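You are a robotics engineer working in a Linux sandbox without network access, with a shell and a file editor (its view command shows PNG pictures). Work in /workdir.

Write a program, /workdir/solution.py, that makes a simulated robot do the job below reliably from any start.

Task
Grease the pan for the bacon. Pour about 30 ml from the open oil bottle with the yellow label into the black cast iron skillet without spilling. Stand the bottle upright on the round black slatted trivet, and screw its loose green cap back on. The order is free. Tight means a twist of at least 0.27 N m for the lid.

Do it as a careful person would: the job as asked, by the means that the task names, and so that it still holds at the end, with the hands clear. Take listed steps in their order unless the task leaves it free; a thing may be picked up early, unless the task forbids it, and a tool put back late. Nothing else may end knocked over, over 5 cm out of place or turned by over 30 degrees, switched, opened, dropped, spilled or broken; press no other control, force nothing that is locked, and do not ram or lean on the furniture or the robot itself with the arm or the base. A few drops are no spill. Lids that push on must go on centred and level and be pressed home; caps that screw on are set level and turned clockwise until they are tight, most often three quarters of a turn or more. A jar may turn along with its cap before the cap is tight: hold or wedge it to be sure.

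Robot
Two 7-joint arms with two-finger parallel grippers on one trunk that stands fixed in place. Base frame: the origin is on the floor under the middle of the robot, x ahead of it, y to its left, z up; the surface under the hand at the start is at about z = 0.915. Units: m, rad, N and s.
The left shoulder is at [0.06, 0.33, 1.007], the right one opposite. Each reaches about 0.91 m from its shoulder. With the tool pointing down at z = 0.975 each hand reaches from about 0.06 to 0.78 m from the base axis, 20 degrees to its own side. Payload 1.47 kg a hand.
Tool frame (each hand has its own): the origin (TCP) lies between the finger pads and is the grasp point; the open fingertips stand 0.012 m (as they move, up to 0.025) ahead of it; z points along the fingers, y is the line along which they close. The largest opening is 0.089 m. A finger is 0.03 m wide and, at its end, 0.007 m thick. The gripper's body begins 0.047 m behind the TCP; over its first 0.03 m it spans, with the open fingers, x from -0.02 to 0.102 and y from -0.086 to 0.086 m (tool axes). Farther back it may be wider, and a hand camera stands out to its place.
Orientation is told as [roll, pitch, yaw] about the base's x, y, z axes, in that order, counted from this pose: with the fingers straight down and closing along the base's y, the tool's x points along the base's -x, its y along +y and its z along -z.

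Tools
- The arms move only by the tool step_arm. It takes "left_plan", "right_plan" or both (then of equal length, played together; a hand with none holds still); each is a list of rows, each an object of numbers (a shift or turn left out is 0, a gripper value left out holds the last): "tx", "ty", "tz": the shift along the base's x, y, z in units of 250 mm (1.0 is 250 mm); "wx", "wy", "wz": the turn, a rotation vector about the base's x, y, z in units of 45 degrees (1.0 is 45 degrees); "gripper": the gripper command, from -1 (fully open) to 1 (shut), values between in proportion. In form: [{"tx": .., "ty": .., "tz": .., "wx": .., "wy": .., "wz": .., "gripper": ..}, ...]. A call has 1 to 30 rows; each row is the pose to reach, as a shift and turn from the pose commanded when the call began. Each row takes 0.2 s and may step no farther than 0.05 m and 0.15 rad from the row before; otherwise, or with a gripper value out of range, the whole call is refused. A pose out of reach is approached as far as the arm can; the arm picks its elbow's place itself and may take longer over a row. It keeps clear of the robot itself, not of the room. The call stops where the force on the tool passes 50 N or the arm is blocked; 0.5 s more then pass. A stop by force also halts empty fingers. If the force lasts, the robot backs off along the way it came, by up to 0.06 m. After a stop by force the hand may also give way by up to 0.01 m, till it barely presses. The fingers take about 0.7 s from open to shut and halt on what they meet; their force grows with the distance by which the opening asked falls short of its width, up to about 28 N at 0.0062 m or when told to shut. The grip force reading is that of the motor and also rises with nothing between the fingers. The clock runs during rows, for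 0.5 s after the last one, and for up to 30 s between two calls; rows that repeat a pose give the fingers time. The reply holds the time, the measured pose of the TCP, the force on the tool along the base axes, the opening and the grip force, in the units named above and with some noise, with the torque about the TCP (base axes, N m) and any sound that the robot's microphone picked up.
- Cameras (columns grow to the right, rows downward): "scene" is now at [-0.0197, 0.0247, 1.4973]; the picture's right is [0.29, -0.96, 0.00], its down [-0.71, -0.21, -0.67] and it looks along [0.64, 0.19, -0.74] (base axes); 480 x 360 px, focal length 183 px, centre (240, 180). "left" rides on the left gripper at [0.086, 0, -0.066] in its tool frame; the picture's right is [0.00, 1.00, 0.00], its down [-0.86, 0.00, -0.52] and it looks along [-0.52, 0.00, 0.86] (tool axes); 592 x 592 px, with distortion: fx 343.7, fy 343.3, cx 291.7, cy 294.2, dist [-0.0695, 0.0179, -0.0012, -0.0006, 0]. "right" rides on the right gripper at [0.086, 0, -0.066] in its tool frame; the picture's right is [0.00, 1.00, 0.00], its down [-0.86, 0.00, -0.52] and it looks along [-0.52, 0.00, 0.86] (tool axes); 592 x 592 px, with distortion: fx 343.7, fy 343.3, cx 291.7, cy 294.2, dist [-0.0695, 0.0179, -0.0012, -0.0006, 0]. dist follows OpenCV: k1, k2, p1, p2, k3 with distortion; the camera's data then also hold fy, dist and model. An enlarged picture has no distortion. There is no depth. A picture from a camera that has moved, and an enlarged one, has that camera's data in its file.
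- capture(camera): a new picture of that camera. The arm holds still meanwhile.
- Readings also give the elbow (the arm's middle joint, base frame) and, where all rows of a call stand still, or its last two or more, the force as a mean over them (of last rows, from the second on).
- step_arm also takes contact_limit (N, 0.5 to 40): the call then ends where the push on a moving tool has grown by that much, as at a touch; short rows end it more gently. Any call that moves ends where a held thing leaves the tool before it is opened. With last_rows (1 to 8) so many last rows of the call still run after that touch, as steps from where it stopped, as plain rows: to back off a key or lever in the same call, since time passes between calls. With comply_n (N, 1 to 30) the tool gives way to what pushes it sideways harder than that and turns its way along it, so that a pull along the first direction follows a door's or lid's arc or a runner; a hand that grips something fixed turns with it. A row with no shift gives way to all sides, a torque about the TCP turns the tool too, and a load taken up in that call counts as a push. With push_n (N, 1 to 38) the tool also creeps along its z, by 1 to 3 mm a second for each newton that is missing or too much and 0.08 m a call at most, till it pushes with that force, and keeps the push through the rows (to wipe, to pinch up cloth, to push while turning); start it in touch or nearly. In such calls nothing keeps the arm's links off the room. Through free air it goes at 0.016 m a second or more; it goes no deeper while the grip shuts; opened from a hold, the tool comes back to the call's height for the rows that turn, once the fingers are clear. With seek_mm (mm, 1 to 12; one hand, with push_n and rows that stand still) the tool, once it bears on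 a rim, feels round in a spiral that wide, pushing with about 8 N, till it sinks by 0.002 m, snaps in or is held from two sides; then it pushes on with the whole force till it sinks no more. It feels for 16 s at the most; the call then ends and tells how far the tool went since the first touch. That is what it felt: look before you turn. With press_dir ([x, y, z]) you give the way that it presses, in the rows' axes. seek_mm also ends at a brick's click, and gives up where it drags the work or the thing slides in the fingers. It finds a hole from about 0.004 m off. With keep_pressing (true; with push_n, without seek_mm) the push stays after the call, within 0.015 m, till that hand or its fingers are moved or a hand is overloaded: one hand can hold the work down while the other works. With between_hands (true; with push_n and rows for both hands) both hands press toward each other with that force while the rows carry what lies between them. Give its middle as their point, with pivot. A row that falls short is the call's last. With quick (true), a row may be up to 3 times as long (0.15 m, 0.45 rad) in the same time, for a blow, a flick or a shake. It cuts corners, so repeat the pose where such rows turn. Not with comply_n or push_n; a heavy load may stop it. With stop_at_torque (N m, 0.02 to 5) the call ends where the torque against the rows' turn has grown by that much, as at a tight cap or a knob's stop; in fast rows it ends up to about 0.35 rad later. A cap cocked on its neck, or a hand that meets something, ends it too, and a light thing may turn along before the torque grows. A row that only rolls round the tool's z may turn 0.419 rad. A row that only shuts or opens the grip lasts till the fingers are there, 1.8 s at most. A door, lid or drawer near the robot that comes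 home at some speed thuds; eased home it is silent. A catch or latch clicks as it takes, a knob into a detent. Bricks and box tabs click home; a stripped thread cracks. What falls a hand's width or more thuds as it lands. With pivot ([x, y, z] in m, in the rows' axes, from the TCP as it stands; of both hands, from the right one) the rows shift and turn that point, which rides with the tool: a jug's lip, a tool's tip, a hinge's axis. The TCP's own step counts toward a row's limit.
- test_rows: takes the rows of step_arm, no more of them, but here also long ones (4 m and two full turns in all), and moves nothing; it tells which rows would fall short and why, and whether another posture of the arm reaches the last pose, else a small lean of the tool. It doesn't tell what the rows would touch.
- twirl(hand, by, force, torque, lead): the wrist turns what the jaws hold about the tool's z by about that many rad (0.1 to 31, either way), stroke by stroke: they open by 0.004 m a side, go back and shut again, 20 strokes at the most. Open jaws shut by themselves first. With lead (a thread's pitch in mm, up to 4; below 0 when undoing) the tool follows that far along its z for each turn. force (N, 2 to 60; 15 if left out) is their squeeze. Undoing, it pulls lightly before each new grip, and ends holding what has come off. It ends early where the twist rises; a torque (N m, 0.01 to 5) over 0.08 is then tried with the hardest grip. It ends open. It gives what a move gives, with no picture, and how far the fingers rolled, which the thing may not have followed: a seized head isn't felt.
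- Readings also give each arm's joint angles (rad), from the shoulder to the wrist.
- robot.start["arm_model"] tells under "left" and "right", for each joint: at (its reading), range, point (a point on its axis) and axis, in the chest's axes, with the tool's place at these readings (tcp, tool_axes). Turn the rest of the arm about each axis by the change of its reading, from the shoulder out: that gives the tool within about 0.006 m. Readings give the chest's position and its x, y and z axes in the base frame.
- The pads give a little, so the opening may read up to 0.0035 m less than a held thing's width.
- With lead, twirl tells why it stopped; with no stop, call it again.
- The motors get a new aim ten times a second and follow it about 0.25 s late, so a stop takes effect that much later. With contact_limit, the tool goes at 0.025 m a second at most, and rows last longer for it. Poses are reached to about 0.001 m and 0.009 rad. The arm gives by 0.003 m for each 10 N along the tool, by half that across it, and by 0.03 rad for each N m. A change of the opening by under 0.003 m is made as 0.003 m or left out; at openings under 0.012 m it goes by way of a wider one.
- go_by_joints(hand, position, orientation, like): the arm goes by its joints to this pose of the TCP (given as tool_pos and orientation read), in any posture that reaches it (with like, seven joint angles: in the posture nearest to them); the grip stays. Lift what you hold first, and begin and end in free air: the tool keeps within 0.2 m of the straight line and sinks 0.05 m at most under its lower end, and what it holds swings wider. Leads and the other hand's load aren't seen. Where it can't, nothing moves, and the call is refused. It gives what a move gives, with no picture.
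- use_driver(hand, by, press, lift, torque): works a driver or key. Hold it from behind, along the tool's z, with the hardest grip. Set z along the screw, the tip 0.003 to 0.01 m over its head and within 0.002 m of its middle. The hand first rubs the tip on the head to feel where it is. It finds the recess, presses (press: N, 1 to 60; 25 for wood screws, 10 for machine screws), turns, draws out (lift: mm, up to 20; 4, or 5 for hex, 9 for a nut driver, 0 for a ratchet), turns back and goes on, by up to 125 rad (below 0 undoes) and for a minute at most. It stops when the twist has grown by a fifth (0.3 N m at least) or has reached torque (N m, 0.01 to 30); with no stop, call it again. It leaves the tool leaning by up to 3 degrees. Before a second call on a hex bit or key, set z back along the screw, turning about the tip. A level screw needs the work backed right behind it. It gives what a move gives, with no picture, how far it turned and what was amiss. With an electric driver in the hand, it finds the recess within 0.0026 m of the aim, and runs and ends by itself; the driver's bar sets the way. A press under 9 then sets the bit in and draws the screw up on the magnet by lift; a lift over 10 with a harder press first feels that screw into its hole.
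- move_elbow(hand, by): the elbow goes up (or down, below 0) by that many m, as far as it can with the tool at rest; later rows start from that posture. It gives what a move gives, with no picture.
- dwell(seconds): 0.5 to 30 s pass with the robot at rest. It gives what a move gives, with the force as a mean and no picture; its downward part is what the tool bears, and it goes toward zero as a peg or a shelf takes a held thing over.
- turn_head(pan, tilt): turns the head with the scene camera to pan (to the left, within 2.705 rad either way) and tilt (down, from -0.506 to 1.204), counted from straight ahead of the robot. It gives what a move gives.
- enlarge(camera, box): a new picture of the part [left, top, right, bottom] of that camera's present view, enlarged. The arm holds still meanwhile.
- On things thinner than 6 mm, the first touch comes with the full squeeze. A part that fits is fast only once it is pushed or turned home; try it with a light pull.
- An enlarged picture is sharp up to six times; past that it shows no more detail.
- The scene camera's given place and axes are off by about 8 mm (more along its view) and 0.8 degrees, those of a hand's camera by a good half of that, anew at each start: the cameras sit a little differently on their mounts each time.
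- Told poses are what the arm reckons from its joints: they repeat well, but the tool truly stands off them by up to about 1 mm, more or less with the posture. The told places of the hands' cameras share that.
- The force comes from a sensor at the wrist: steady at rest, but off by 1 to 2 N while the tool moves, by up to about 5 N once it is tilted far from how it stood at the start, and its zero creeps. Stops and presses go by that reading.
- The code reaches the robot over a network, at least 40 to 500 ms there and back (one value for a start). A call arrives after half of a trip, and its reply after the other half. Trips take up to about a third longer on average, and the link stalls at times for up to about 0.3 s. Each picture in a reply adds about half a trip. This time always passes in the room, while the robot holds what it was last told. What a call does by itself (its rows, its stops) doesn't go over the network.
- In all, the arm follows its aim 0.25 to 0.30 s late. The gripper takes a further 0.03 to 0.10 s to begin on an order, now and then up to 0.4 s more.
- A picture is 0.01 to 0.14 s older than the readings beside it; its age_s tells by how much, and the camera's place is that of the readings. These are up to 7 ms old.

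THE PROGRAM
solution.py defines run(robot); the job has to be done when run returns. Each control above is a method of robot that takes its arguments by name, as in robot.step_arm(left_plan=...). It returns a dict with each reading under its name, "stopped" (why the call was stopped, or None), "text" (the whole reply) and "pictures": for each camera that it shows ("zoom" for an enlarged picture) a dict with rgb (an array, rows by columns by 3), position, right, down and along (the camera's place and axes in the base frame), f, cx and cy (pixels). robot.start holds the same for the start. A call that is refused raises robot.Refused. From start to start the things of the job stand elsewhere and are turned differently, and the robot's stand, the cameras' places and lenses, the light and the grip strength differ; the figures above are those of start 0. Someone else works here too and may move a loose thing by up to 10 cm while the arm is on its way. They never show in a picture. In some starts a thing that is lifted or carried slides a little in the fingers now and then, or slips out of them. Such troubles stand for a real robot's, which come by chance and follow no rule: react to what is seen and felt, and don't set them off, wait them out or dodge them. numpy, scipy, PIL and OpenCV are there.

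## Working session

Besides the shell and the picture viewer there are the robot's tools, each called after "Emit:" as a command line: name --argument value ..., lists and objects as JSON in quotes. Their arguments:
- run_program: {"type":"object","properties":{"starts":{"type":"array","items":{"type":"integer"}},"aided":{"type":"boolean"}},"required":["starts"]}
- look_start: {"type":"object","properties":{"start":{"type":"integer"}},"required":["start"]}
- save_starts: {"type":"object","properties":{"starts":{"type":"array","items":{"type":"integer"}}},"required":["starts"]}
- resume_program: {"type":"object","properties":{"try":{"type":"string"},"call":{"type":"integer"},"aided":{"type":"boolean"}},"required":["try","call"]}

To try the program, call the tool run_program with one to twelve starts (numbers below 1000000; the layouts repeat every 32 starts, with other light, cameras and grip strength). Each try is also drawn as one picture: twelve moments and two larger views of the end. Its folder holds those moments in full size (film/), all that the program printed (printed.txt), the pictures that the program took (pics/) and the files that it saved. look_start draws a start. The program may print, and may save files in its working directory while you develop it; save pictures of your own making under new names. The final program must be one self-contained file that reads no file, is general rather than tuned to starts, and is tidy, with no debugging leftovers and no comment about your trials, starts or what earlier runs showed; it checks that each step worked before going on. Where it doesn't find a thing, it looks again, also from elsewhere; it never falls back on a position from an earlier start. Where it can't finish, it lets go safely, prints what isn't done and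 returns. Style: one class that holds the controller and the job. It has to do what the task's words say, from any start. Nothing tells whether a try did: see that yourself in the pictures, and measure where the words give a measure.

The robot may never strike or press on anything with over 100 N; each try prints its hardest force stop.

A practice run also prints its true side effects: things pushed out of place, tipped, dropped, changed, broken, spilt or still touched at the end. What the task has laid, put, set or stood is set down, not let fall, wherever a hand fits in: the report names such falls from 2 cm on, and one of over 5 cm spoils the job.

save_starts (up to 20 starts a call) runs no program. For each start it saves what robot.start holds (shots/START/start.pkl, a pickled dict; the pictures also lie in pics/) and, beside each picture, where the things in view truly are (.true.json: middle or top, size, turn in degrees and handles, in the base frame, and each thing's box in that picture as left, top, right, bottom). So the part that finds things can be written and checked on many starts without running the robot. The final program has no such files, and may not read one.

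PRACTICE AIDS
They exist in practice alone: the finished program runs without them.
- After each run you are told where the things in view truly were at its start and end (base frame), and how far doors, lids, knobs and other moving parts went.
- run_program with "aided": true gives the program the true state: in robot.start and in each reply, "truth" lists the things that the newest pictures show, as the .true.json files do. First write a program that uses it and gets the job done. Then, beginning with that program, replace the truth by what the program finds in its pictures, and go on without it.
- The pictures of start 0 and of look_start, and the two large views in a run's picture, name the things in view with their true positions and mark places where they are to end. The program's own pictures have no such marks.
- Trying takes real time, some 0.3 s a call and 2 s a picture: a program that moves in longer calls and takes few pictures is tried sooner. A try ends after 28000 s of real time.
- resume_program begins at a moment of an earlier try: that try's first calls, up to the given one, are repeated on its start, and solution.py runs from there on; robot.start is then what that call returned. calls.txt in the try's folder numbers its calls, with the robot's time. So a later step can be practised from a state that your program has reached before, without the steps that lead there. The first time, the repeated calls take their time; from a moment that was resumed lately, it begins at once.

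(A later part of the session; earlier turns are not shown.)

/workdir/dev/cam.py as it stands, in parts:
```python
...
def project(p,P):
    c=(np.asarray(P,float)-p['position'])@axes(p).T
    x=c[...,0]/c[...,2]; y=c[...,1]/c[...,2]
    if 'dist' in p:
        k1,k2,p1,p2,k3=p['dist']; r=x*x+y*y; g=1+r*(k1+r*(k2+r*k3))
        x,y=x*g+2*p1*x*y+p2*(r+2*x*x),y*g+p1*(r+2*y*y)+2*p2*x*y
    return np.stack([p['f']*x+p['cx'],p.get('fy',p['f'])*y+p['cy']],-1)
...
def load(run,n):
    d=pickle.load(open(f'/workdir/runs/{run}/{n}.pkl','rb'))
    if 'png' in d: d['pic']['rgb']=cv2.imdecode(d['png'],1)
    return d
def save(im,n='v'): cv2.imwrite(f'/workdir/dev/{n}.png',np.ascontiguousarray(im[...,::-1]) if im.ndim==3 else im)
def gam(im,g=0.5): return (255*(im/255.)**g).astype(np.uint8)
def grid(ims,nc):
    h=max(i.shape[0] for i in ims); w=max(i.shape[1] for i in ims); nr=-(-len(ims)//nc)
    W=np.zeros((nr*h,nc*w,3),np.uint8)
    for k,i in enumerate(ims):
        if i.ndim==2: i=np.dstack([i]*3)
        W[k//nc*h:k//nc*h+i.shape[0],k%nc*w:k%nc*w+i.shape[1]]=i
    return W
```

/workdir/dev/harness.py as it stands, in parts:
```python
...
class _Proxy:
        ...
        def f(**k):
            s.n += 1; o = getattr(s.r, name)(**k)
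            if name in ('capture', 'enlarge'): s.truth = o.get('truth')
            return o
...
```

```bash
cd /workdir; awk '$1>125' runs/026_start14/trace.txt | grep -v "search \|fit_trivet\|bottle_cand" | cut -c1-210 | head -230
```

```text
 126.2    weight (1) -> 6.3
 126.2    TRUE bottle [0.573, -0.089, 1.114] 72.0 82 in hand [0.0223, -0.0, -0.0019]
 126.2    fit_pan (<view 27>,[0.7062, -0.1464, 0.928],0.012,0.28) -> [0.7059, -0.1464, 0.928]
 126.2    puddle_ml (<arr>) -> 30.46
 126.2   meter_oil ([0.7062, -0.1464, 0.928],1.187,1.637) -> True
 133.5   stand_upright () -> None
 139.7    change_posture (left,[0.28, 0.42, 1.34],<arr>,(0,-0.4,0,1.4,0,2,-2)) -> None
 139.7   rest_left () -> None
 139.7  pour () -> True
 139.7 persist (f) -> True
 143.7     TRUE bottle [0.419, -0.363, 1.173] 104.0 5 in hand [0.0184, 0.0003, -0.0019]
 143.7     fit_ring (<view 28>,[0.4177, -0.3645, 1.2847],(0,0.04,0.04),<arr>) -> [0.411, -0.3753, 1.3017]
 143.7    check_hold () -> True
 143.7   carry ([0.42, -0.36, 1.15]) -> None
 145.9      grip (left,0.0887) -> 0.0888
 145.9       fit_cap (<view 29>,[0.44, 0.0, 0.924],(0.3,0.5,0)) -> [0.3609, -0.0332, 0.924]
 145.9      find_cap () -> [0.3609, -0.0332, 0.924]
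 151.3      fit_cap (<view 30>,[0.3609, -0.0332, 0.924],(0.12,0.12,0)) -> [0.3611, -0.0296, 0.924]
 154.1      fit_cap (<view 31>,[0.3611, -0.0296, 0.924],(0.12,0.12,0)) -> [0.3597, -0.0296, 0.924]
 154.1     reach_cap (<arr>) -> [0.3597, -0.0296, 0.924]
 156.7     grip (left,0.062) -> 0.062
 161.6     grip (left,0) -> 0.0364
 163.6     grip (left,0.056) -> 0.0564
 170.0     grip (left,0) -> 0.0364
 170.0      fit_cap (<view 32>,[0.3595, -0.0303, 0.9284],(0,0.004,0.02),<arr>) -> [0.3609, -0.0302, 0.9228]
 170.0     see_cap_in_hand (<view 32>) -> True
 170.0    grip_cap () -> True
 172.3    CALL 90 step_arm [0.4199, -0.3607, 1.1546] [0.3594, -0.0305, 0.9806] ['stopped in row 4 (left hand): the held thing left the tool; the commanded pose is now the measured one']
 172.3    TRUE lid [0.357, -0.025, 0.924] -97.0 0 in hand [-0.0055, 0.002, 0.0566]
 172.3     fit_cap (<view 33>,[0.3594, -0.0305, 0.9686],(0,0.004,0.02),<arr>) -> None
 172.3    see_cap_in_hand (<view 33>) -> False
 175.1     grip (left,0.0887) -> 0.0888
 175.1    put_cap_down ([0.3594, -0.0305, 0.9806]) -> None
 182.4     withdraw_left ([0.28, 0.42, 1.34]) -> None
 182.4    rest_left () -> None
 184.1      grip (left,0.0887) -> 0.0888
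 184.1       fit_cap (<view 34>,[0.44, 0.0, 0.924],(0.3,0.5,0)) -> [0.3577, -0.0279, 0.924]
 184.1      find_cap () -> [0.3577, -0.0279, 0.924]
 189.7      fit_cap (<view 35>,[0.3577, -0.0279, 0.924],(0.12,0.12,0)) -> [0.3584, -0.0238, 0.924]
 192.3      fit_cap (<view 36>,[0.3584, -0.0238, 0.924],(0.12,0.12,0)) -> [0.3564, -0.0246, 0.924]
 192.3     reach_cap (<arr>) -> [0.3564, -0.0246, 0.924]
 195.0     grip (left,0.062) -> 0.062
 199.9     grip (left,0) -> 0.036
 201.8     grip (left,0.056) -> 0.056
 210.8     grip (left,0) -> 0.0364
 210.8      fit_cap (<view 37>,[0.3572, -0.0252, 0.9288],(0,0.004,0.02),<arr>) -> [0.3582, -0.0251, 0.9229]
 210.8     see_cap_in_hand (<view 37>) -> True
 210.8    grip_cap () -> True
 212.9    TRUE lid [0.356, -0.025, 0.963] -97.0 0 in hand [-0.0, 0.0001, 0.0166]
 212.9     fit_cap (<view 38>,[0.3561, -0.025, 0.9676],(0,0.004,0.02),<arr>) -> [0.3574, -0.0249, 0.9615]
 212.9    see_cap_in_hand (<view 38>) -> True
 212.9   take_cap () -> None
 215.1    CALL 113 step_arm [0.42, -0.3608, 1.1545] [0.3568, -0.0252, 1.0869] ['stopped in row 5 (left hand): the held thing left the tool; the commanded pose is now the measured one']
 215.1   stand_upright () -> None
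 221.9    withdraw_left ([0.44, 0.42, 1.3]) -> None
 221.9      TRUE lid [0.367, -0.028, 0.924] -99.0 0 
 221.9      fit_ring (<view 39>,[0.4111, -0.3748, 1.2866],(0,0.04,0.04),<arr>) -> [0.4109, -0.3752, 1.3016]
 221.9     check_hold () -> True
 223.6       TRUE bottle [0.419, -0.362, 1.17] 103.0 5 in hand [0.0189, 0.0006, -0.0025]
 223.6       fit_ring (<view 40>,[0.4107, -0.374, 1.2832],(0,0.04,0.04),<arr>) -> [0.4108, -0.3738, 1.2983]
 223.6      check_hold () -> True
 223.6     carry ([0.42, -0.36, 1.15]) -> None
 223.6    clear_bottle () -> None
 223.6    find_free_spot () -> [0.41, 0.1, 0.915]
 226.8     grip (left,0.0887) -> 0.0884
 226.8    put_cap_down ([0.41, 0.1, 0.915]) -> None
 228.5    grip (left,0.0887) -> 0.0884
 228.5   return_cap () -> None
 233.0    withdraw_left ([0.28, 0.42, 1.34]) -> None
 233.0   rest_left () -> None
 233.0      fit_ring (<view 42>,[0.4108, -0.3737, 1.2834],(0,0.04,0.04),<arr>) -> [0.4108, -0.3738, 1.2984]
 233.0     check_hold () -> True
 234.8       fit_ring (<view 43>,[0.4113, -0.3739, 1.2832],(0,0.04,0.04),<arr>) -> [0.4108, -0.3747, 1.2992]
 234.8      check_hold () -> True
 234.8     carry ([0.42, -0.36, 1.15]) -> None
 234.8    clear_bottle () -> None
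 234.8    find_free_spot () -> [0.41, 0.1, 0.915]
 240.6      TRUE bottle [0.409, 0.097, 1.163] 126.0 6 in hand [0.0125, -0.0004, -0.0025]
 240.6      fit_ring (<view 45>,[0.4068, 0.0819, 1.2837],(0,0.04,0.04),<arr>) -> [0.4072, 0.0845, 1.2856]
 240.6     check_hold () -> True
 240.6    carry ([0.41, 0.1, 0.915]) -> None
 246.2     CALL 132 step_arm [0.4106, 0.0998, 1.0386] [0.2806, 0.4207, 1.3399] ["stopped in row 11 (right hand): the force on the tool changed by as much as was asked; the commanded pose now lies on the row's l
 247.4      weight () -> 5.11
 250.1      weight () -> -2.72
 250.1     lower_until (2) -> True
 250.1      TRUE bottle [0.41, 0.098, 1.052] 126.0 1 in hand [0.0134, 0.0001, -0.0026]
 250.1      fit_ring (<view 46>,[0.4097, 0.0971, 1.1595],(0,0.04,0.04),<arr>) -> [0.4098, 0.0981, 1.1724]
 250.1     check_hold () -> True
 250.1    set_down (0.915) -> None
 253.7     grip (right,0.0887) -> 0.0888
 256.1    release_bottle () -> None
 256.1   return_bottle () -> None
 262.4   rest_right () -> None
 262.4  let_go () -> None
 262.4     rest_right () -> None
 262.4      TRUE bottle [0.409, 0.097, 1.051] 126.0 0 
 262.4      fit_ring (<view 48>,[0.41, 0.095, 1.1695],(0.04,0.04,0),<arr>) -> [0.4125, 0.0972, 1.1695]
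 262.4     find_bottle () -> [0.4125, 0.0972, 1.1695]
 268.2     fit_ring (<view 49>,[0.4125, 0.0972, 1.1695],(0.05,0.05,0),<arr>) -> [0.409, 0.0994, 1.1695]
 277.6     fit_ring (<view 49>,[0.409, 0.0994, 1.1695],(0.015,0.015,0),<arr>) -> [0.4088, 0.0996, 1.1695]
 279.6     fit_ring (<view 51>,[0.4125, 0.0972, 1.1695],(0.04,0.04,0),<arr>) -> [0.4125, 0.0972, 1.1695]
 279.6     calibrate_head (<view 51>,[0.4125, 0.0972, 1.1695],[0.4088, 0.0996, 1.1695]) -> None
 283.9     fit_ring (<view 52>,[0.4088, 0.0996, 1.1695],(0.04,0.04,0),<arr>) -> [0.4088, 0.0995, 1.1695]
 283.9    reach_bottle () -> True
 285.7     weight () -> -0.27
 288.1     grip (right,0) -> 0.0768
 288.1    shut_on_bottle () -> True
 291.2     TRUE bottle [0.408, 0.1, 1.182] 126.0 0 in hand [0.0322, -0.0004, 0.0021]
 291.2     fit_ring (<view 53>,[0.4084, 0.0998, 1.2843],(0,0.04,0.04),<arr>) -> [0.409, 0.1032, 1.3029]
 291.2    check_hold () -> True
 291.2   take_bottle () -> None
 296.6     TRUE bottle [0.42, -0.361, 1.173] 103.0 5 in hand [0.023, -0.0001, -0.0004]
 296.6     fit_ring (<view 54>,[0.4232, -0.3556, 1.2881],(0,0.04,0.04),<arr>) -> [0.4136, -0.3708, 1.2988]
 296.6    check_hold () -> True
 296.6   carry ([0.42, -0.36, 1.15]) -> None
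 298.7      grip (left,0.0887) -> 0.0884
 298.7       fit_cap (<view 55>,[0.44, 0.0, 0.924],(0.3,0.5,0)) -> [0.3643, -0.0272, 0.924]
 298.7      find_cap () -> [0.3643, -0.0272, 0.924]
 304.1      fit_cap (<view 56>,[0.3643, -0.0272, 0.924],(0.12,0.12,0)) -> [0.3673, -0.0271, 0.924]
 306.7      fit_cap (<view 57>,[0.3673, -0.0271, 0.924],(0.12,0.12,0)) -> [0.3662, -0.0274, 0.924]
 306.7     reach_cap (<arr>) -> [0.3662, -0.0274, 0.924]
 309.4     grip (left,0.062) -> 0.0624
 314.3     grip (left,0) -> 0.036
 316.2     grip (left,0.056) -> 0.056
 322.5     grip (left,0) -> 0.0364
 322.5      fit_cap (<view 58>,[0.3668, -0.0273, 0.9279],(0,0.004,0.02),<arr>) -> [0.3679, -0.0272, 0.9224]
 322.5     see_cap_in_hand (<view 58>) -> True
 322.5    grip_cap () -> True
 324.9    TRUE lid [0.367, -0.027, 0.964] -99.0 0 in hand [0.0, -0.0005, 0.0162]
 324.9     fit_cap (<view 59>,[0.3665, -0.027, 0.9682],(0,0.004,0.02),<arr>) -> [0.3674, -0.0269, 0.9623]
 324.9    see_cap_in_hand (<view 59>) -> True
 324.9   take_cap () -> None
 332.8   withdraw_left ([0.44, 0.42, 1.3]) -> None
 332.8    TRUE lid [0.44, 0.419, 1.284] -98.0 0 in hand [0.0005, -0.0002, 0.0161]
 332.8   find_free_spot () -> [0.41, 0.1, 0.915]
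 338.2     TRUE bottle [0.41, 0.1, 1.173] 126.0 5 in hand [0.0235, 0.0002, -0.0011]
 338.2     fit_ring (<view 61>,[0.408, 0.0887, 1.2832],(0,0.04,0.04),<arr>) -> [0.4085, 0.0915, 1.2935]
 338.2    check_hold () -> True
 338.2   carry ([0.41, 0.1, 0.915]) -> None
 343.8    CALL 180 step_arm [0.4101, 0.1012, 1.0302] [0.4402, 0.4191, 1.2995] ["stopped in row 11 (right hand): the force on the tool changed by as much as was asked; the commanded pose now lies on the row's li
 345.2     weight () -> 5.61
 347.8     weight () -> 1.11
 347.8    lower_until (2) -> True
 347.8     TRUE bottle [0.41, 0.101, 1.054] 126.0 5 in hand [0.0238, -0.0003, -0.0003]
 347.8     fit_ring (<view 62>,[0.4087, 0.0917, 1.1592],(0,0.04,0.04),<arr>) -> [0.4091, 0.0939, 1.1709]
 347.8    check_hold () -> True
 347.8   set_down (0.915) -> None
 351.0    grip (right,0.0887) -> 0.0888
 351.0    TRUE bottle [0.412, 0.112, 1.051] 126.0 0 in hand [0.0209, 0.0001, 0.0109]
 351.0    fit_ring (<view 63>,[0.4102, 0.1013, 1.1695],(0.04,0.04,0),<arr>) -> [0.4116, 0.1147, 1.1695]
 354.1     weight () -> 0.21
 355.9     grip (right,0) -> 0.0772
 355.9    shut_on_bottle () -> True
 355.9   grip_anew () -> True
 357.2    weight () -> -3.17
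 359.9    weight () -> -7.56
 362.6    weight () -> -11.06
 362.6   lower_until (-10) -> True
 365.6    CALL 195 step_arm [0.4123, 0.1118, 1.0187] [0.4218, 0.217, 1.2629] ['heard: thud, thud', 'stopped in row 8 (left hand): the held thing left the tool; the commanded pose is now the measured one']
 365.6   stand_upright () -> None
 369.1    withdraw_left ([0.44, 0.42, 1.3]) -> None
 369.1      TRUE lid [0.459, 0.301, 0.924] -36.0 180 
 369.1      fit_ring (<view 64>,[0.4123, 0.1121, 1.1532],(0,0.04,0.04),<arr>) -> [0.4128, 0.1157, 1.1695]
 369.1     check_hold () -> True
 377.5       TRUE bottle [0.421, -0.359, 1.183] 103.0 1 in hand [0.0332, 0.0002, 0.0017]
 377.5       fit_ring (<view 65>,[0.423, -0.3557, 1.2856],(0,0.04,0.04),<arr>) -> [0.4208, -0.3593, 1.3083]
 377.5      check_hold () -> True
 377.5     carry ([0.42, -0.36, 1.15]) -> None
 377.5    clear_bottle () -> None
 377.5    find_free_spot () -> [0.41, 0.1, 0.915]
 380.8     grip (left,0.0887) -> 0.0884
 380.8    put_cap_down ([0.41, 0.1, 0.915]) -> None
 382.4    grip (left,0.0887) -> 0.0884
 382.4   return_cap () -> None
 386.9    withdraw_left ([0.28, 0.42, 1.34]) -> None
 386.9   rest_left () -> None
 386.9      fit_ring (<view 67>,[0.4209, -0.3589, 1.293],(0,0.04,0.04),<arr>) -> [0.4208, -0.3591, 1.308]
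 386.9     check_hold () -> True
 388.7       fit_ring (<view 68>,[0.4211, -0.3581, 1.2935],(0,0.04,0.04),<arr>) -> [0.4211, -0.358, 1.3085]
 388.7      check_hold () -> True
 388.7     carry ([0.42, -0.36, 1.15]) -> None
 388.7    clear_bottle () -> None
 388.7    find_free_spot () -> [0.41, 0.1, 0.915]
 394.6      TRUE bottle [0.41, 0.101, 1.18] 125.0 2 in hand [0.0295, 0.0001, 0.0008]
 394.6      fit_ring (<view 70>,[0.4104, 0.1022, 1.294],(0,0.04,0.04),<arr>) -> [0.4099, 0.0991, 1.3015]
 394.6     check_hold () -> True
 394.6    carry ([0.41, 0.1, 0.915]) -> None
 400.4     CALL 214 step_arm [0.4101, 0.1006, 1.0224] [0.2797, 0.4195, 1.3398] ["stopped in row 11 (right hand): the force on the tool changed by as much as was asked; the commanded pose now lies on the row's l
 401.7      weight () -> 5.12
 404.4      weight () -> 1.03
 404.4     lower_until (2) -> True
 404.4    set_down (0.915) -> None
 407.0     grip (right,0.0887) -> 0.0888
 409.4    release_bottle () -> None
 409.4   return_bottle () -> None
 415.8   rest_right () -> None
 415.8  let_go () -> None
 415.8     rest_right () -> None
 415.8      TRUE bottle [0.41, 0.106, 1.051] 125.0 0 
 415.8      fit_ring (<view 72>,[0.41, 0.105, 1.1695],(0.04,0.04,0),<arr>) -> [0.4095, 0.1086, 1.1695]
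 415.8     find_bottle () -> [0.4095, 0.1086, 1.1695]
 421.6     fit_ring (<view 73>,[0.4095, 0.1086, 1.1695],(0.05,0.05,0),<arr>) -> [0.41, 0.1083, 1.1695]
 431.2     fit_ring (<view 73>,[0.41, 0.1083, 1.1695],(0.015,0.015,0),<arr>) -> [0.4097, 0.1089, 1.1695]
 433.2     fit_ring (<view 75>,[0.4095, 0.1086, 1.1695],(0.04,0.04,0),<arr>) -> [0.4094, 0.1085, 1.1695]
 433.2     calibrate_head (<view 75>,[0.4094, 0.1085, 1.1695],[0.4097, 0.1089, 1.1695]) -> None
 437.4     fit_ring (<view 76>,[0.4097, 0.1089, 1.1695],(0.04,0.04,0),<arr>) -> [0.4099, 0.109, 1.1695]
 437.4    reach_bottle () -> True
 439.3     weight () -> -0.05
 441.2     grip (right,0) -> 0.0772
 441.2    shut_on_bottle () -> True
 444.2     TRUE bottle [0.409, 0.108, 1.142] 124.0 6 in hand [-0.0073, -0.0, 0.0012]
 444.2     fit_ring (<view 77>,[0.4094, 0.1092, 1.2838],(0,0.04,0.04),<arr>) -> [0.4072, 0.0981, 1.2608]
 444.2    check_hold () -> True
 449.6     CALL 238 step_arm [0.4094, 0.1069, 1.0663] [0.2797, 0.4195, 1.3397] ["stopped in row 11 (right hand): the force on the tool changed by as much as was asked; the commanded pose now lies on the row's l
 451.0      weight () -> 4.04
 453.6      weight () -> 0.8
 453.6     lower_until (2) -> True
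 453.6      TRUE bottle [0.409, 0.107, 1.053] 124.0 2 in hand [-0.0133, -0.0003, 0.0009]
 453.6      fit_ring (<view 78>,[0.409, 0.1061, 1.1632],(0,0.04,0.04),<arr>) -> [0.4088, 0.1049, 1.1701]
 453.6     check_hold () -> True
 453.6    set_down (0.915) -> None
 456.8     grip (right,0.0887) -> 0.0888
 456.8     TRUE bottle [0.41, 0.113, 1.052] 124.0 0 in hand [-0.0137, -0.0004, 0.007]
 456.8     fit_ring (<view 79>,[0.4093, 0.1072, 1.1695],(0.04,0.04,0),<arr>) -> [0.4099, 0.1162, 1.1695]
 460.8      weight () -> 0.02
 462.6      grip (right,0) -> 0.0772
 462.6     shut_on_bottle () -> True
 462.6    grip_anew () -> True
 465.6     TRUE bottle [0.41, 0.114, 1.183] 124.0 0 in hand [0.0329, 0.0001, 0.0003]
 465.6     fit_ring (<view 80>,[0.4105, 0.1153, 1.2846],(0,0.04,0.04),<arr>) -> [0.4111, 0.1184, 1.304]
```

```bash
cd /workdir; for d in runs/02[2-6]_*; do python - "$d" <<'EOF'
import sys,re,os
d=sys.argv[1]
if not os.path.exists(d+'/trace.txt'): sys.exit()
out=[];prev=None
for l in open(d+'/trace.txt'):
    if 'grip_cap () -> True' in l: out.append('|G@%s'%l.split()[0]); prev=None
    if 'TRUE lid' in l and 'in hand' in l:
        h=eval(l[l.index('in hand')+8:]); z=eval(l[l.index('['):l.index(']')+1])[2]
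        if prev is None or abs(h[2]-prev)>0.0015: out.append('%.0f,%.0f(z%.2f)'%(h[2]*1e3,h[0]*1e3,z))
        prev=h[2]
    if 'left the tool' in l: out.append('OUT@%s%s'%(l.split()[0],'L' if 'left hand)' in l else 'R'))
print(d[5:],' '.join(out))
EOF
done; awk '$1>500' runs/026_start14/trace.txt | grep "TRUE lid\|seat_cap\|twirl\|seek\|first touch" | cut -c1-230 | head -50
```

```text
023_start1 
023_start28 
023_start30 
023_start8 
024_start1 |G@171.8 18,-0(z0.98)
024_start28 |G@140.0 18,-1(z0.98)
024_start30 |G@165.8 17,-0(z0.98)
024_start8 |G@154.9 18,-0(z0.98)
025_start10 18,-0(z0.92) |G@166.9 18,0(z0.98) 15,0(z1.28) |G@321.3 15,1(z0.98) |G@359.5 18,1(z0.98)
025_start14 |G@164.4 17,-0(z0.98) 14,-0(z1.29) 10,-1(z1.23) |G@337.9 26,-0(z0.97) |G@381.3 18,0(z0.98)
025_start16 |G@164.6 18,-1(z0.98)
025_start19 |G@155.4 18,-1(z0.98)
025_start2 |G@162.5 15,1(z0.98) |G@205.5 16,1(z0.98) |G@249.1 18,1(z0.98) 16,1(z1.28) 11,1(z1.23) |G@415.4 18,1(z0.98) 11,1(z1.29) |G@577.3 18,2(z0.98) 16,1(z1.28) 11,2(z1.29) 18,0(z0.92) |G@738.5 18,1(z0.98)
025_start25 |G@145.4 17,0(z0.98)
025_start26 |G@185.3 19,0(z0.98) 22,1(z1.28) |G@364.0 18,-0(z0.98) 22,-1(z1.22) 19,1(z1.28) |G@538.1 19,-1(z0.98) 23,-0(z1.28) |G@707.8 18,-0(z0.98) 23,0(z1.28) 18,-0(z1.28)
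025_start29 OUT@32.8R 18,-0(z0.92) |G@178.6 19,0(z0.98) 15,0(z1.28) |G@329.2 18,-0(z0.98) 10,-1(z1.29) 5,-0(z1.24) 0,-0(z1.30) 18,-0(z0.92) |G@515.4 18,-0(z0.98)
025_start3 |G@156.5 19,1(z0.98)
025_start7 |G@199.9 18,0(z0.98) 20,1(z1.28) 22,0(z1.28) |G@376.7 19,0(z0.98) 17,-1(z1.28)
026_start10 |G@163.2 16,0(z0.96) 14,-0(z1.23)
026_start14 |G@170.0 OUT@172.3L 57,-6(z0.92) |G@210.8 17,-0(z0.96) OUT@215.1L |G@322.5 16,0(z0.96) OUT@365.6L |G@497.4 17,0(z0.96) |G@863.8 17,0(z0.96)
026_start2 |G@225.7 16,1(z0.96) 26,-0(z1.27)
026_start26 |G@173.8 16,-0(z0.96) 14,0(z1.23)
026_start29 |G@142.6 16,0(z0.96)
026_start7 |G@179.1 16,-0(z0.96) 14,0(z1.23)
 506.4    TRUE lid [0.44, 0.42, 1.284] -35.0 180 in hand [0.0001, 0.0, 0.0164]
 544.8     TRUE lid [0.413, 0.113, 1.226] -35.0 180 in hand [0.0007, -0.0, 0.016]
 551.8     TRUE lid [0.413, 0.114, 1.204] -125.0 180 in hand [-0.0005, 0.0002, 0.0161]
 554.7      TRUE lid [0.413, 0.114, 1.197] -125.0 180 in hand [-0.0001, 0.0002, 0.0165]
 572.6    CALL 301 step_arm [0.4129, 0.1135, 1.0185] [0.413, 0.1137, 1.2135] ['the left tool went since the first touch: [-0.0001, -0.0002, 0.0]']
 572.6   seat_cap ([0.4127, 0.1134]) -> False
 579.6     TRUE lid [0.413, 0.112, 1.225] -33.0 180 in hand [0.0015, 0.0003, 0.0168]
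 584.7     TRUE lid [0.411, 0.114, 1.227] -123.0 180 in hand [0.0011, -0.0002, 0.0164]
 589.3     TRUE lid [0.411, 0.114, 1.205] -123.0 180 in hand [0.0007, 0.0004, 0.0168]
 592.3      TRUE lid [0.41, 0.113, 1.197] -123.0 180 in hand [0.0018, -0.0003, 0.0167]
 610.2    CALL 314 step_arm [0.4126, 0.1134, 1.0185] [0.4117, 0.1131, 1.2138] ['the left tool went since the first touch: [-0.0001, -0.0002, 0.0001]']
 610.2      TRUE lid [0.41, 0.113, 1.197] -123.0 179 in hand [0.0019, 0.0002, 0.0168]
 610.2   seat_cap ([0.4125, 0.113]) -> False
 617.4     TRUE lid [0.412, 0.111, 1.226] -33.0 180 in hand [0.0016, 0.0003, 0.0175]
 622.4     TRUE lid [0.411, 0.114, 1.226] -123.0 180 in hand [0.0009, 0.0002, 0.0174]
 625.8     TRUE lid [0.411, 0.112, 1.205] -123.0 179 in hand [0.0014, -0.0006, 0.017]
 628.7      TRUE lid [0.411, 0.112, 1.197] -123.0 179 in hand [0.0012, -0.0004, 0.0174]
 646.7    CALL 326 step_arm [0.4125, 0.1132, 1.0185] [0.4125, 0.1121, 1.2143] ['the left tool went since the first touch: [0.0005, -0.0003, -0.0001]']
 646.7      TRUE lid [0.411, 0.112, 1.197] -123.0 180 in hand [0.0016, 0.0, 0.0173]
 646.7   seat_cap ([0.412, 0.1129]) -> False
 653.9     TRUE lid [0.413, 0.111, 1.228] -33.0 180 in hand [0.0019, -0.0001, 0.0169]
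 658.9     TRUE lid [0.41, 0.114, 1.226] -123.0 180 in hand [0.0014, 0.0002, 0.0173]
 661.0     TRUE lid [0.41, 0.113, 1.205] -123.0 180 in hand [0.0013, 0.0004, 0.0171]
 663.9      TRUE lid [0.41, 0.112, 1.197] -123.0 180 in hand [0.0013, -0.0005, 0.0172]
 681.9    CALL 337 step_arm [0.4119, 0.1128, 1.0186] [0.4116, 0.112, 1.2144] ['the left tool went since the first touch: [0.0001, -0.0006, 0.0]']
 681.9   seat_cap ([0.4117, 0.1129]) -> False
 690.4      TRUE lid [0.439, 0.42, 1.282] -123.0 180 in hand [0.0011, -0.0002, 0.0174]
 725.6      TRUE lid [0.409, 0.1, 0.924] -123.0 180 
 827.8     TRUE lid [0.409, 0.109, 0.924] -116.0 180 in hand [-0.0096, -0.0006, 0.0166]
 866.1    TRUE lid [0.409, 0.109, 0.963] -116.0 180 in hand [0.0002, 0.0, 0.0169]
 873.2    TRUE lid [0.44, 0.42, 1.283] -112.0 180 in hand [0.0004, 0.0006, 0.0167]
 906.2     TRUE lid [0.413, 0.115, 1.226] -112.0 180 in hand [-0.0001, -0.0003, 0.0162]
 913.2     TRUE lid [0.413, 0.115, 1.204] 158.0 180 in hand [-0.0001, 0.0001, 0.0171]
 916.0      TRUE lid [0.413, 0.114, 1.197] 158.0 180 in hand [-0.0002, -0.0003, 0.0171]
 933.9    CALL 465 step_arm [0.4129, 0.1149, 1.0185] [0.4126, 0.1145, 1.214] ['the left tool went since the first touch: [-0.0001, -0.0004, -0.0001]']
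 933.9   seat_cap ([0.4126, 0.1147]) -> False
 940.9     TRUE lid [0.413, 0.114, 1.225] -110.0 180 in hand [0.0003, 0.0003, 0.0181]
 950.4     TRUE lid [0.413, 0.113, 1.204] 160.0 180 in hand [-0.0002, -0.0007, 0.0175]
 953.2      TRUE lid [0.413, 0.113, 1.197] 160.0 180 in hand [-0.0003, -0.0004, 0.0174]
 971.1    CALL 478 step_arm [0.4129, 0.1146, 1.0185] [0.4126, 0.1128, 1.2144] ['the left tool went since the first touch: [-0.0001, -0.0004, 0.0]']
 971.1   seat_cap ([0.4124, 0.1132]) -> False
 978.2     TRUE lid [0.413, 0.115, 1.226] -110.0 180 in hand [-0.0007, 0.0001, 0.0171]
 985.2     TRUE lid [0.412, 0.112, 1.204] 160.0 180 in hand [0.0005, -0.0003, 0.0178]
 988.1      TRUE lid [0.412, 0.112, 1.197] 160.0 180 in hand [-0.0001, 0.0003, 0.0172]
1006.0    CALL 489 step_arm [0.4126, 0.1144, 1.0186] [0.4107, 0.1118, 1.2144] ['the left tool went since the first touch: [-0.001, 0.0, 0.0001]']
1006.0   seat_cap ([0.412, 0.1128]) -> False
1013.1     TRUE lid [0.413, 0.115, 1.226] -110.0 180 in hand [0.0006, -0.0003, 0.0164]
1018.1     TRUE lid [0.412, 0.113, 1.225] 160.0 180 in hand [-0.0004, -0.0003, 0.0177]
1022.5     TRUE lid [0.412, 0.112, 1.205] 160.0 180 in hand [-0.0001, 0.0001, 0.0169]
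1025.3      TRUE lid [0.412, 0.112, 1.197] 160.0 180 in hand [0.0002, -0.0001, 0.0174]
```

```bash
cd /workdir; for d in runs/02[4-6]_*; do python - "$d" <<'EOF'
import sys,re,os
d=sys.argv[1]
w=[];p=[];on=False
L=open(d+'/trace.txt').read().split('\n')
for l in L:
    if ' aim (' in l and not w: on=True
    if on and 'weight (1)' in l: w.append(float(l.split()[-1]))
    if on and 'puddle_ml' in l: p.append(float(l.split()[-1]))
    if 'meter_oil' in l: break
print(d[5:],' '.join('%.0f'%((w[0]-a)/0.009-b) for a,b in zip(w[1:],p)))
EOF
done
```

```text
024_start1 -1 4 4 7 5 -3 -3 -2 -4 -5 -13
024_start28 -7 -33 -36 -30 3 -51 -14 -40 -58 21
024_start30 -24 -12 21 39 -9 40 -37 31 -4 23
024_start8 23 12 21 -2 4 11 6 10 4
025_start10 -77 -59 -97 -94 -44 -85 -57 -47 -82 -87 -80
025_start14 -50 -20 -34 -27 -60 -22 -27 -21 -32 -24
025_start16 16 1 16 4 7 16 12 12 -3 -3
025_start19 -6 -4 -11 0 -4 -8 11 1 1 15 6 11
025_start2 -9 -11 -7 -3 -12 -23 -4 -5 -5 -13
025_start25 6 -19 11 8 -42 5 11 21 28
025_start26 -14 -10 -27 -32 -22 -28 -17 -12 -33 -25 -13 -17 -13
025_start29 -9 -3 0 -6 -0 1 -9 -9 -1 -6 -8
025_start3 21 12 24 2 18 28 16 14 20
025_start7 22 8 14 8 13 2 -8 -10 4 4 1 -15
026_start10 49 67
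026_start14 -10 -13 -11 -34 1 -30 -9 -8 -43 -45 -10
026_start2 8 -3 -9 -11 -12 -7 -8 -20 -3 -16 -9
026_start26 14 6 3 12 5 -5 11 -4 8 -1
026_start29 -19 -4 -11 -11 -7 -5 4 -4 -1 -4 3
026_start7 -6 12 10 -12 -6 -12 -15 1 7 -12 -3 -17 -16
```

View /workdir/runs/026_start14/film.png

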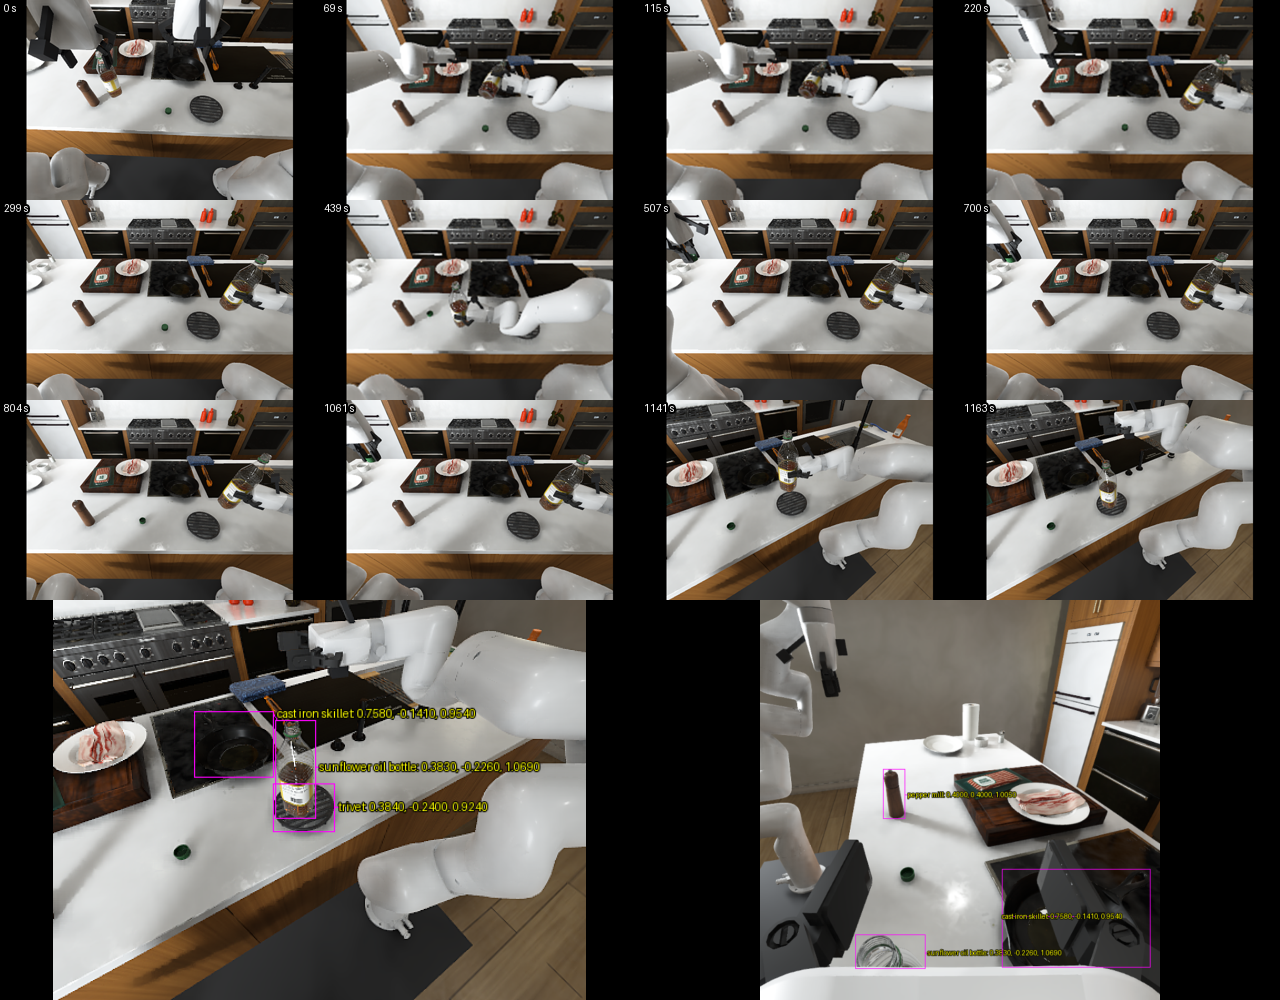

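```bash
cd /workdir/dev; ls; cat cam.py; grep -n "fit_cap (<view" ../runs/026_start14/trace.txt | awk '$2>466 && $2<500 || $2>800 && $2<867' | cut -c1-140; grep -n "fit_cap (<view" ../runs/026_start29/trace.txt | head -6 | cut -c1-140
```

```text
__pycache__
base.py
cam.py
ch.py
e1.py
e10.py
e11.py
e2.py
e3.py
e4.py
e5.py
e6.py
e7.py
e8.py
e9.py
harness.py
job.py
job_v1.py
job_v2.py
kin.py
lib8.py
low.py
lst.py
lv.py
m0.png
m1.png
plan1.py
rr.py
see.py
slides.py
sumr.py
t1.py
tc.py
tc2.py
tc3.py
v.png
x1.py
import numpy as np, cv2, pickle, json
from kin import truth
np.set_printoptions(precision=4,suppress=True,linewidth=200)
def axes(p): return np.array([p['right'],p['down'],p['along']],float)
def project(p,P):
    c=(np.asarray(P,float)-p['position'])@axes(p).T
    x=c[...,0]/c[...,2]; y=c[...,1]/c[...,2]
    if 'dist' in p:
        k1,k2,p1,p2,k3=p['dist']; r=x*x+y*y; g=1+r*(k1+r*(k2+r*k3))
        x,y=x*g+2*p1*x*y+p2*(r+2*x*x),y*g+p1*(r+2*y*y)+2*p2*x*y
    return np.stack([p['f']*x+p['cx'],p.get('fy',p['f'])*y+p['cy']],-1)
def ray(p,uv):
    uv=np.asarray(uv,float); K=np.array([[p['f'],0,p['cx']],[0,p.get('fy',p['f']),p['cy']],[0,0,1]])
    n=cv2.undistortPoints(uv.reshape(-1,1,2),K,np.array(p.get('dist',np.zeros(5)),float)).reshape(uv.shape)
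    return np.concatenate([n,np.ones(n.shape[:-1]+(1,))],-1)@axes(p)
def onplane(p,uv,z):
    r=ray(p,uv); return p['position']+r*((z-p['position'][2])/r[...,2])[...,None]
def warp(p,c,half,z,res):
    g=np.arange(-half,half+1e-9,res); X,Y=np.meshgrid(c[0]-g,c[1]-g,indexing='ij')
    uv=project(p,np.stack([X,Y,np.full_like(X,z)],-1)).astype(np.float32)
    return cv2.remap(p['rgb'],uv[...,0],uv[...,1],cv2.INTER_LINEAR)
def start(s): return pickle.load(open(f'/workdir/shots/{s}/start.pkl','rb'))
def load(run,n):
    d=pickle.load(open(f'/workdir/runs/{run}/{n}.pkl','rb'))
    if 'png' in d: d['pic']['rgb']=cv2.imdecode(d['png'],1)
    return d
def save(im,n='v'): cv2.imwrite(f'/workdir/dev/{n}.png',np.ascontiguousarray(im[...,::-1]) if im.ndim==3 else im)
def gam(im,g=0.5): return (255*(im/255.)**g).astype(np.uint8)
def grid(ims,nc):
    h=max(i.shape[0] for i in ims); w=max(i.shape[1] for i in ims); nr=-(-len(ims)//nc)
    W=np.zeros((nr*h,nc*w,3),np.uint8)
    for k,i in enumerate(ims):
        if i.ndim==2: i=np.dstack([i]*3)
        W[k//nc*h:k//nc*h+i.shape[0],k%nc*w:k%nc*w+i.shape[1]]=i
    return W
416: 473.2       fit_cap (<view 82>,[0.44, 0.0, 0.924],(0.3,0.5,0)) -> [0.4558, 0.3068, 0.924]
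420: 478.5      fit_cap (<view 83>,[0.4558, 0.3068, 0.924],(0.12,0.12,0)) -> [0.4615, 0.3021, 0.924]
423: 481.2      fit_cap (<view 84>,[0.4615, 0.3021, 0.924],(0.12,0.12,0)) -> [0.4605, 0.3019, 0.924]
431: 497.4      fit_cap (<view 85>,[0.4605, 0.3022, 0.928],(0,0.004,0.02),<arr>) -> [0.4615, 0.3023, 0.9243]
436: 499.7     fit_cap (<view 86>,[0.4606, 0.3014, 0.9687],(0,0.004,0.02),<arr>) -> [0.4613, 0.3015, 0.9646]
706: 803.5       fit_cap (<view 129>,[0.44, 0.0, 0.924],(0.3,0.5,0)) -> [0.4026, 0.1045, 0.924]
710: 808.0      fit_cap (<view 130>,[0.4026, 0.1045, 0.924],(0.12,0.12,0)) -> [0.4109, 0.1004, 0.924]
713: 810.7      fit_cap (<view 131>,[0.4109, 0.1004, 0.924],(0.12,0.12,0)) -> [0.4101, 0.1, 0.924]
721: 827.8      fit_cap (<view 132>,[0.4094, 0.0994, 0.9286],(0,0.004,0.02),<arr>) -> None
730: 839.5       fit_cap (<view 133>,[0.44, 0.0, 0.924],(0.3,0.5,0)) -> [0.4026, 0.113, 0.924]
734: 844.8      fit_cap (<view 134>,[0.4026, 0.113, 0.924],(0.12,0.12,0)) -> [0.4104, 0.1096, 0.924]
737: 847.5      fit_cap (<view 135>,[0.4104, 0.1096, 0.924],(0.12,0.12,0)) -> [0.4093, 0.1087, 0.924]
744: 863.8      fit_cap (<view 136>,[0.4085, 0.1085, 0.9287],(0,0.004,0.02),<arr>) -> [0.4096, 0.1086, 0.9249]
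749: 866.1     fit_cap (<view 137>,[0.409, 0.1092, 0.9679],(0,0.004,0.02),<arr>) -> [0.4101, 0.1093, 0.9633]
135: 121.1       fit_cap (<view 29>,[0.44, 0.0, 0.924],(0.3,0.5,0)) -> [0.3142, -0.0259, 0.924]
139: 125.9      fit_cap (<view 30>,[0.3142, -0.0259, 0.924],(0.12,0.12,0)) -> [0.3091, -0.0298, 0.924]
142: 128.0      fit_cap (<view 31>,[0.3091, -0.0298, 0.924],(0.12,0.12,0)) -> [0.309, -0.0301, 0.924]
149: 142.6      fit_cap (<view 32>,[0.3093, -0.0302, 0.9281],(0,0.004,0.02),<arr>) -> [0.3103, -0.0301, 0.9223]
154: 144.2     fit_cap (<view 33>,[0.3093, -0.0297, 0.9685],(0,0.004,0.02),<arr>) -> [0.3095, -0.0297, 0.9627]
184: 179.2      fit_cap (<view 37>,[0.4114, 0.0992, 1.2311],(0,0.004,0.02),<arr>) -> [0.4113, 0.0992, 1.2258]
```

```bash
cd /workdir/dev; cat kin.py; cat > cc.py <<'EOF'
from cam import *
ims=[]
for run,ns in (('026_start14',(31,32,33,84,85,132)),('026_start29',(30,31,32,33))):
    for n in ns:
        d=load(run,'v%03d'%n); p=d['pic']
        c=[t for t in d['truth'] if t['name'].endswith('lid')][0]['centre']
        uv=project(p,c); h=int(0.04*p['f']/np.linalg.norm(np.array(c)-p['position']))
        im=cv2.getRectSubPix(p['rgb'],(2*h,2*h),tuple(map(float,uv)))
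        ims.append(cv2.resize(gam(im,0.6),(240,240),interpolation=cv2.INTER_CUBIC))
save(grid(ims,5))
EOF
python cc.py
```

```text
import numpy as np, pickle, json
from scipy.spatial.transform import Rotation as Rot
def rot(axis,a):
    x,y,z=axis; K=np.array([[0,-z,y],[z,0,-x],[-y,x,0]])
    return np.eye(3)+np.sin(a)*K+(1-np.cos(a))*K@K
class Arm:
    def __init__(s,m,chest=np.array([0,0,1.007])):
        s.at=np.array(m['at']); s.rng=np.array(m['range']); s.pt=np.array(m['point'])+chest
        s.ax=np.array(m['axis']); s.ax/=np.linalg.norm(s.ax,axis=1)[:,None]
        s.tcp=np.array(m['tcp'])+chest; s.R=np.array(m['tool_axes']).T
    def fk(s,q):
        R=np.eye(3); t=np.zeros(3); P=[];A=[]
        for i in range(7):
            P.append(R@s.pt[i]+t); A.append(R@s.ax[i])
            Ri=rot(s.ax[i],q[i]-s.at[i]); t=R@(s.pt[i]-Ri@s.pt[i])+t; R=R@Ri
        return R@s.tcp+t,R@s.R,np.array(P),np.array(A)
    def ik(s,p,R,q0,it=100,qpref=None):
        q=np.array(q0,float)
        for k in range(it):
            pp,RR,P,A=s.fk(q)
            e=np.r_[p-pp,0.3*Rot.from_matrix(R@RR.T).as_rotvec()]
            if np.linalg.norm(e)<1e-4: return q,True
            J=np.vstack([np.cross(A,pp-P).T,0.3*A.T])
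            dq=J.T@np.linalg.solve(J@J.T+1e-4*np.eye(6),e)
            q=np.clip(q+dq*min(1,0.3/abs(dq).max()),s.rng[:,0],s.rng[:,1])
        return q,False
def side(yaw,roll=0,pitch=0):
    z=np.array([np.cos(yaw),np.sin(yaw),0]); x=np.array([0,0,1.]); R=np.c_[x,np.cross(z,x),z]
    return rot(z,roll)@rot(R[:,1],pitch)@R
def truth(s):
    th={}
    for c in ['scene','left','right']:
        for t in json.load(open(f'/workdir/shots/{s}/pics/000_{c}.true.json'))['things']:
            n=t['name'].split()[-1]
            if 'top' in t: th[n]=dict(t,centre=t['top'])
            elif n not in th: th[n]=t
    k=th['skillet']; a=np.radians(k['yaw']); th['bowl']={'centre':np.array(k['centre'])-0.05*np.array([np.cos(a),np.sin(a),0])}
    return th
d=pickle.load(open('/workdir/shots/0/start.pkl','rb'))
L=Arm(d['arm_model']['left']); Rr=Arm(d['arm_model']['right'])
if __name__=='__main__':
    np.set_printoptions(precision=2,suppress=True,linewidth=200)
    rng=np.random.default_rng(0)
    for name,p,yaw in [('pick',[0.443,0.144,1.03],70),('pick far',[0.482,0.348,1.03],70),('pick near',[0.254,0.13,1.03],90),('trivet',[0.32,-0.307,1.05],90),('trivet',[0.567,-0.33,1.05],50),('pour',[0.8,-0.1,1.1],45)]:
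        print(name); sols=[]
        for k in range(60):
            q,ok=Rr.ik(np.array(p),side(np.radians(yaw)),rng.uniform(Rr.rng[:,0],Rr.rng[:,1]))
            if ok:
                P=Rr.fk(q)[2]
                if P[3,2]>1.1 and P[5,2]>1.03 and abs(q[2])<1.5: sols.append((q,P))
        for q,P in sorted(sols,key=lambda a:a[0][2])[:6]: print('  ',q,'elb',P[3],'wr',P[5])
```

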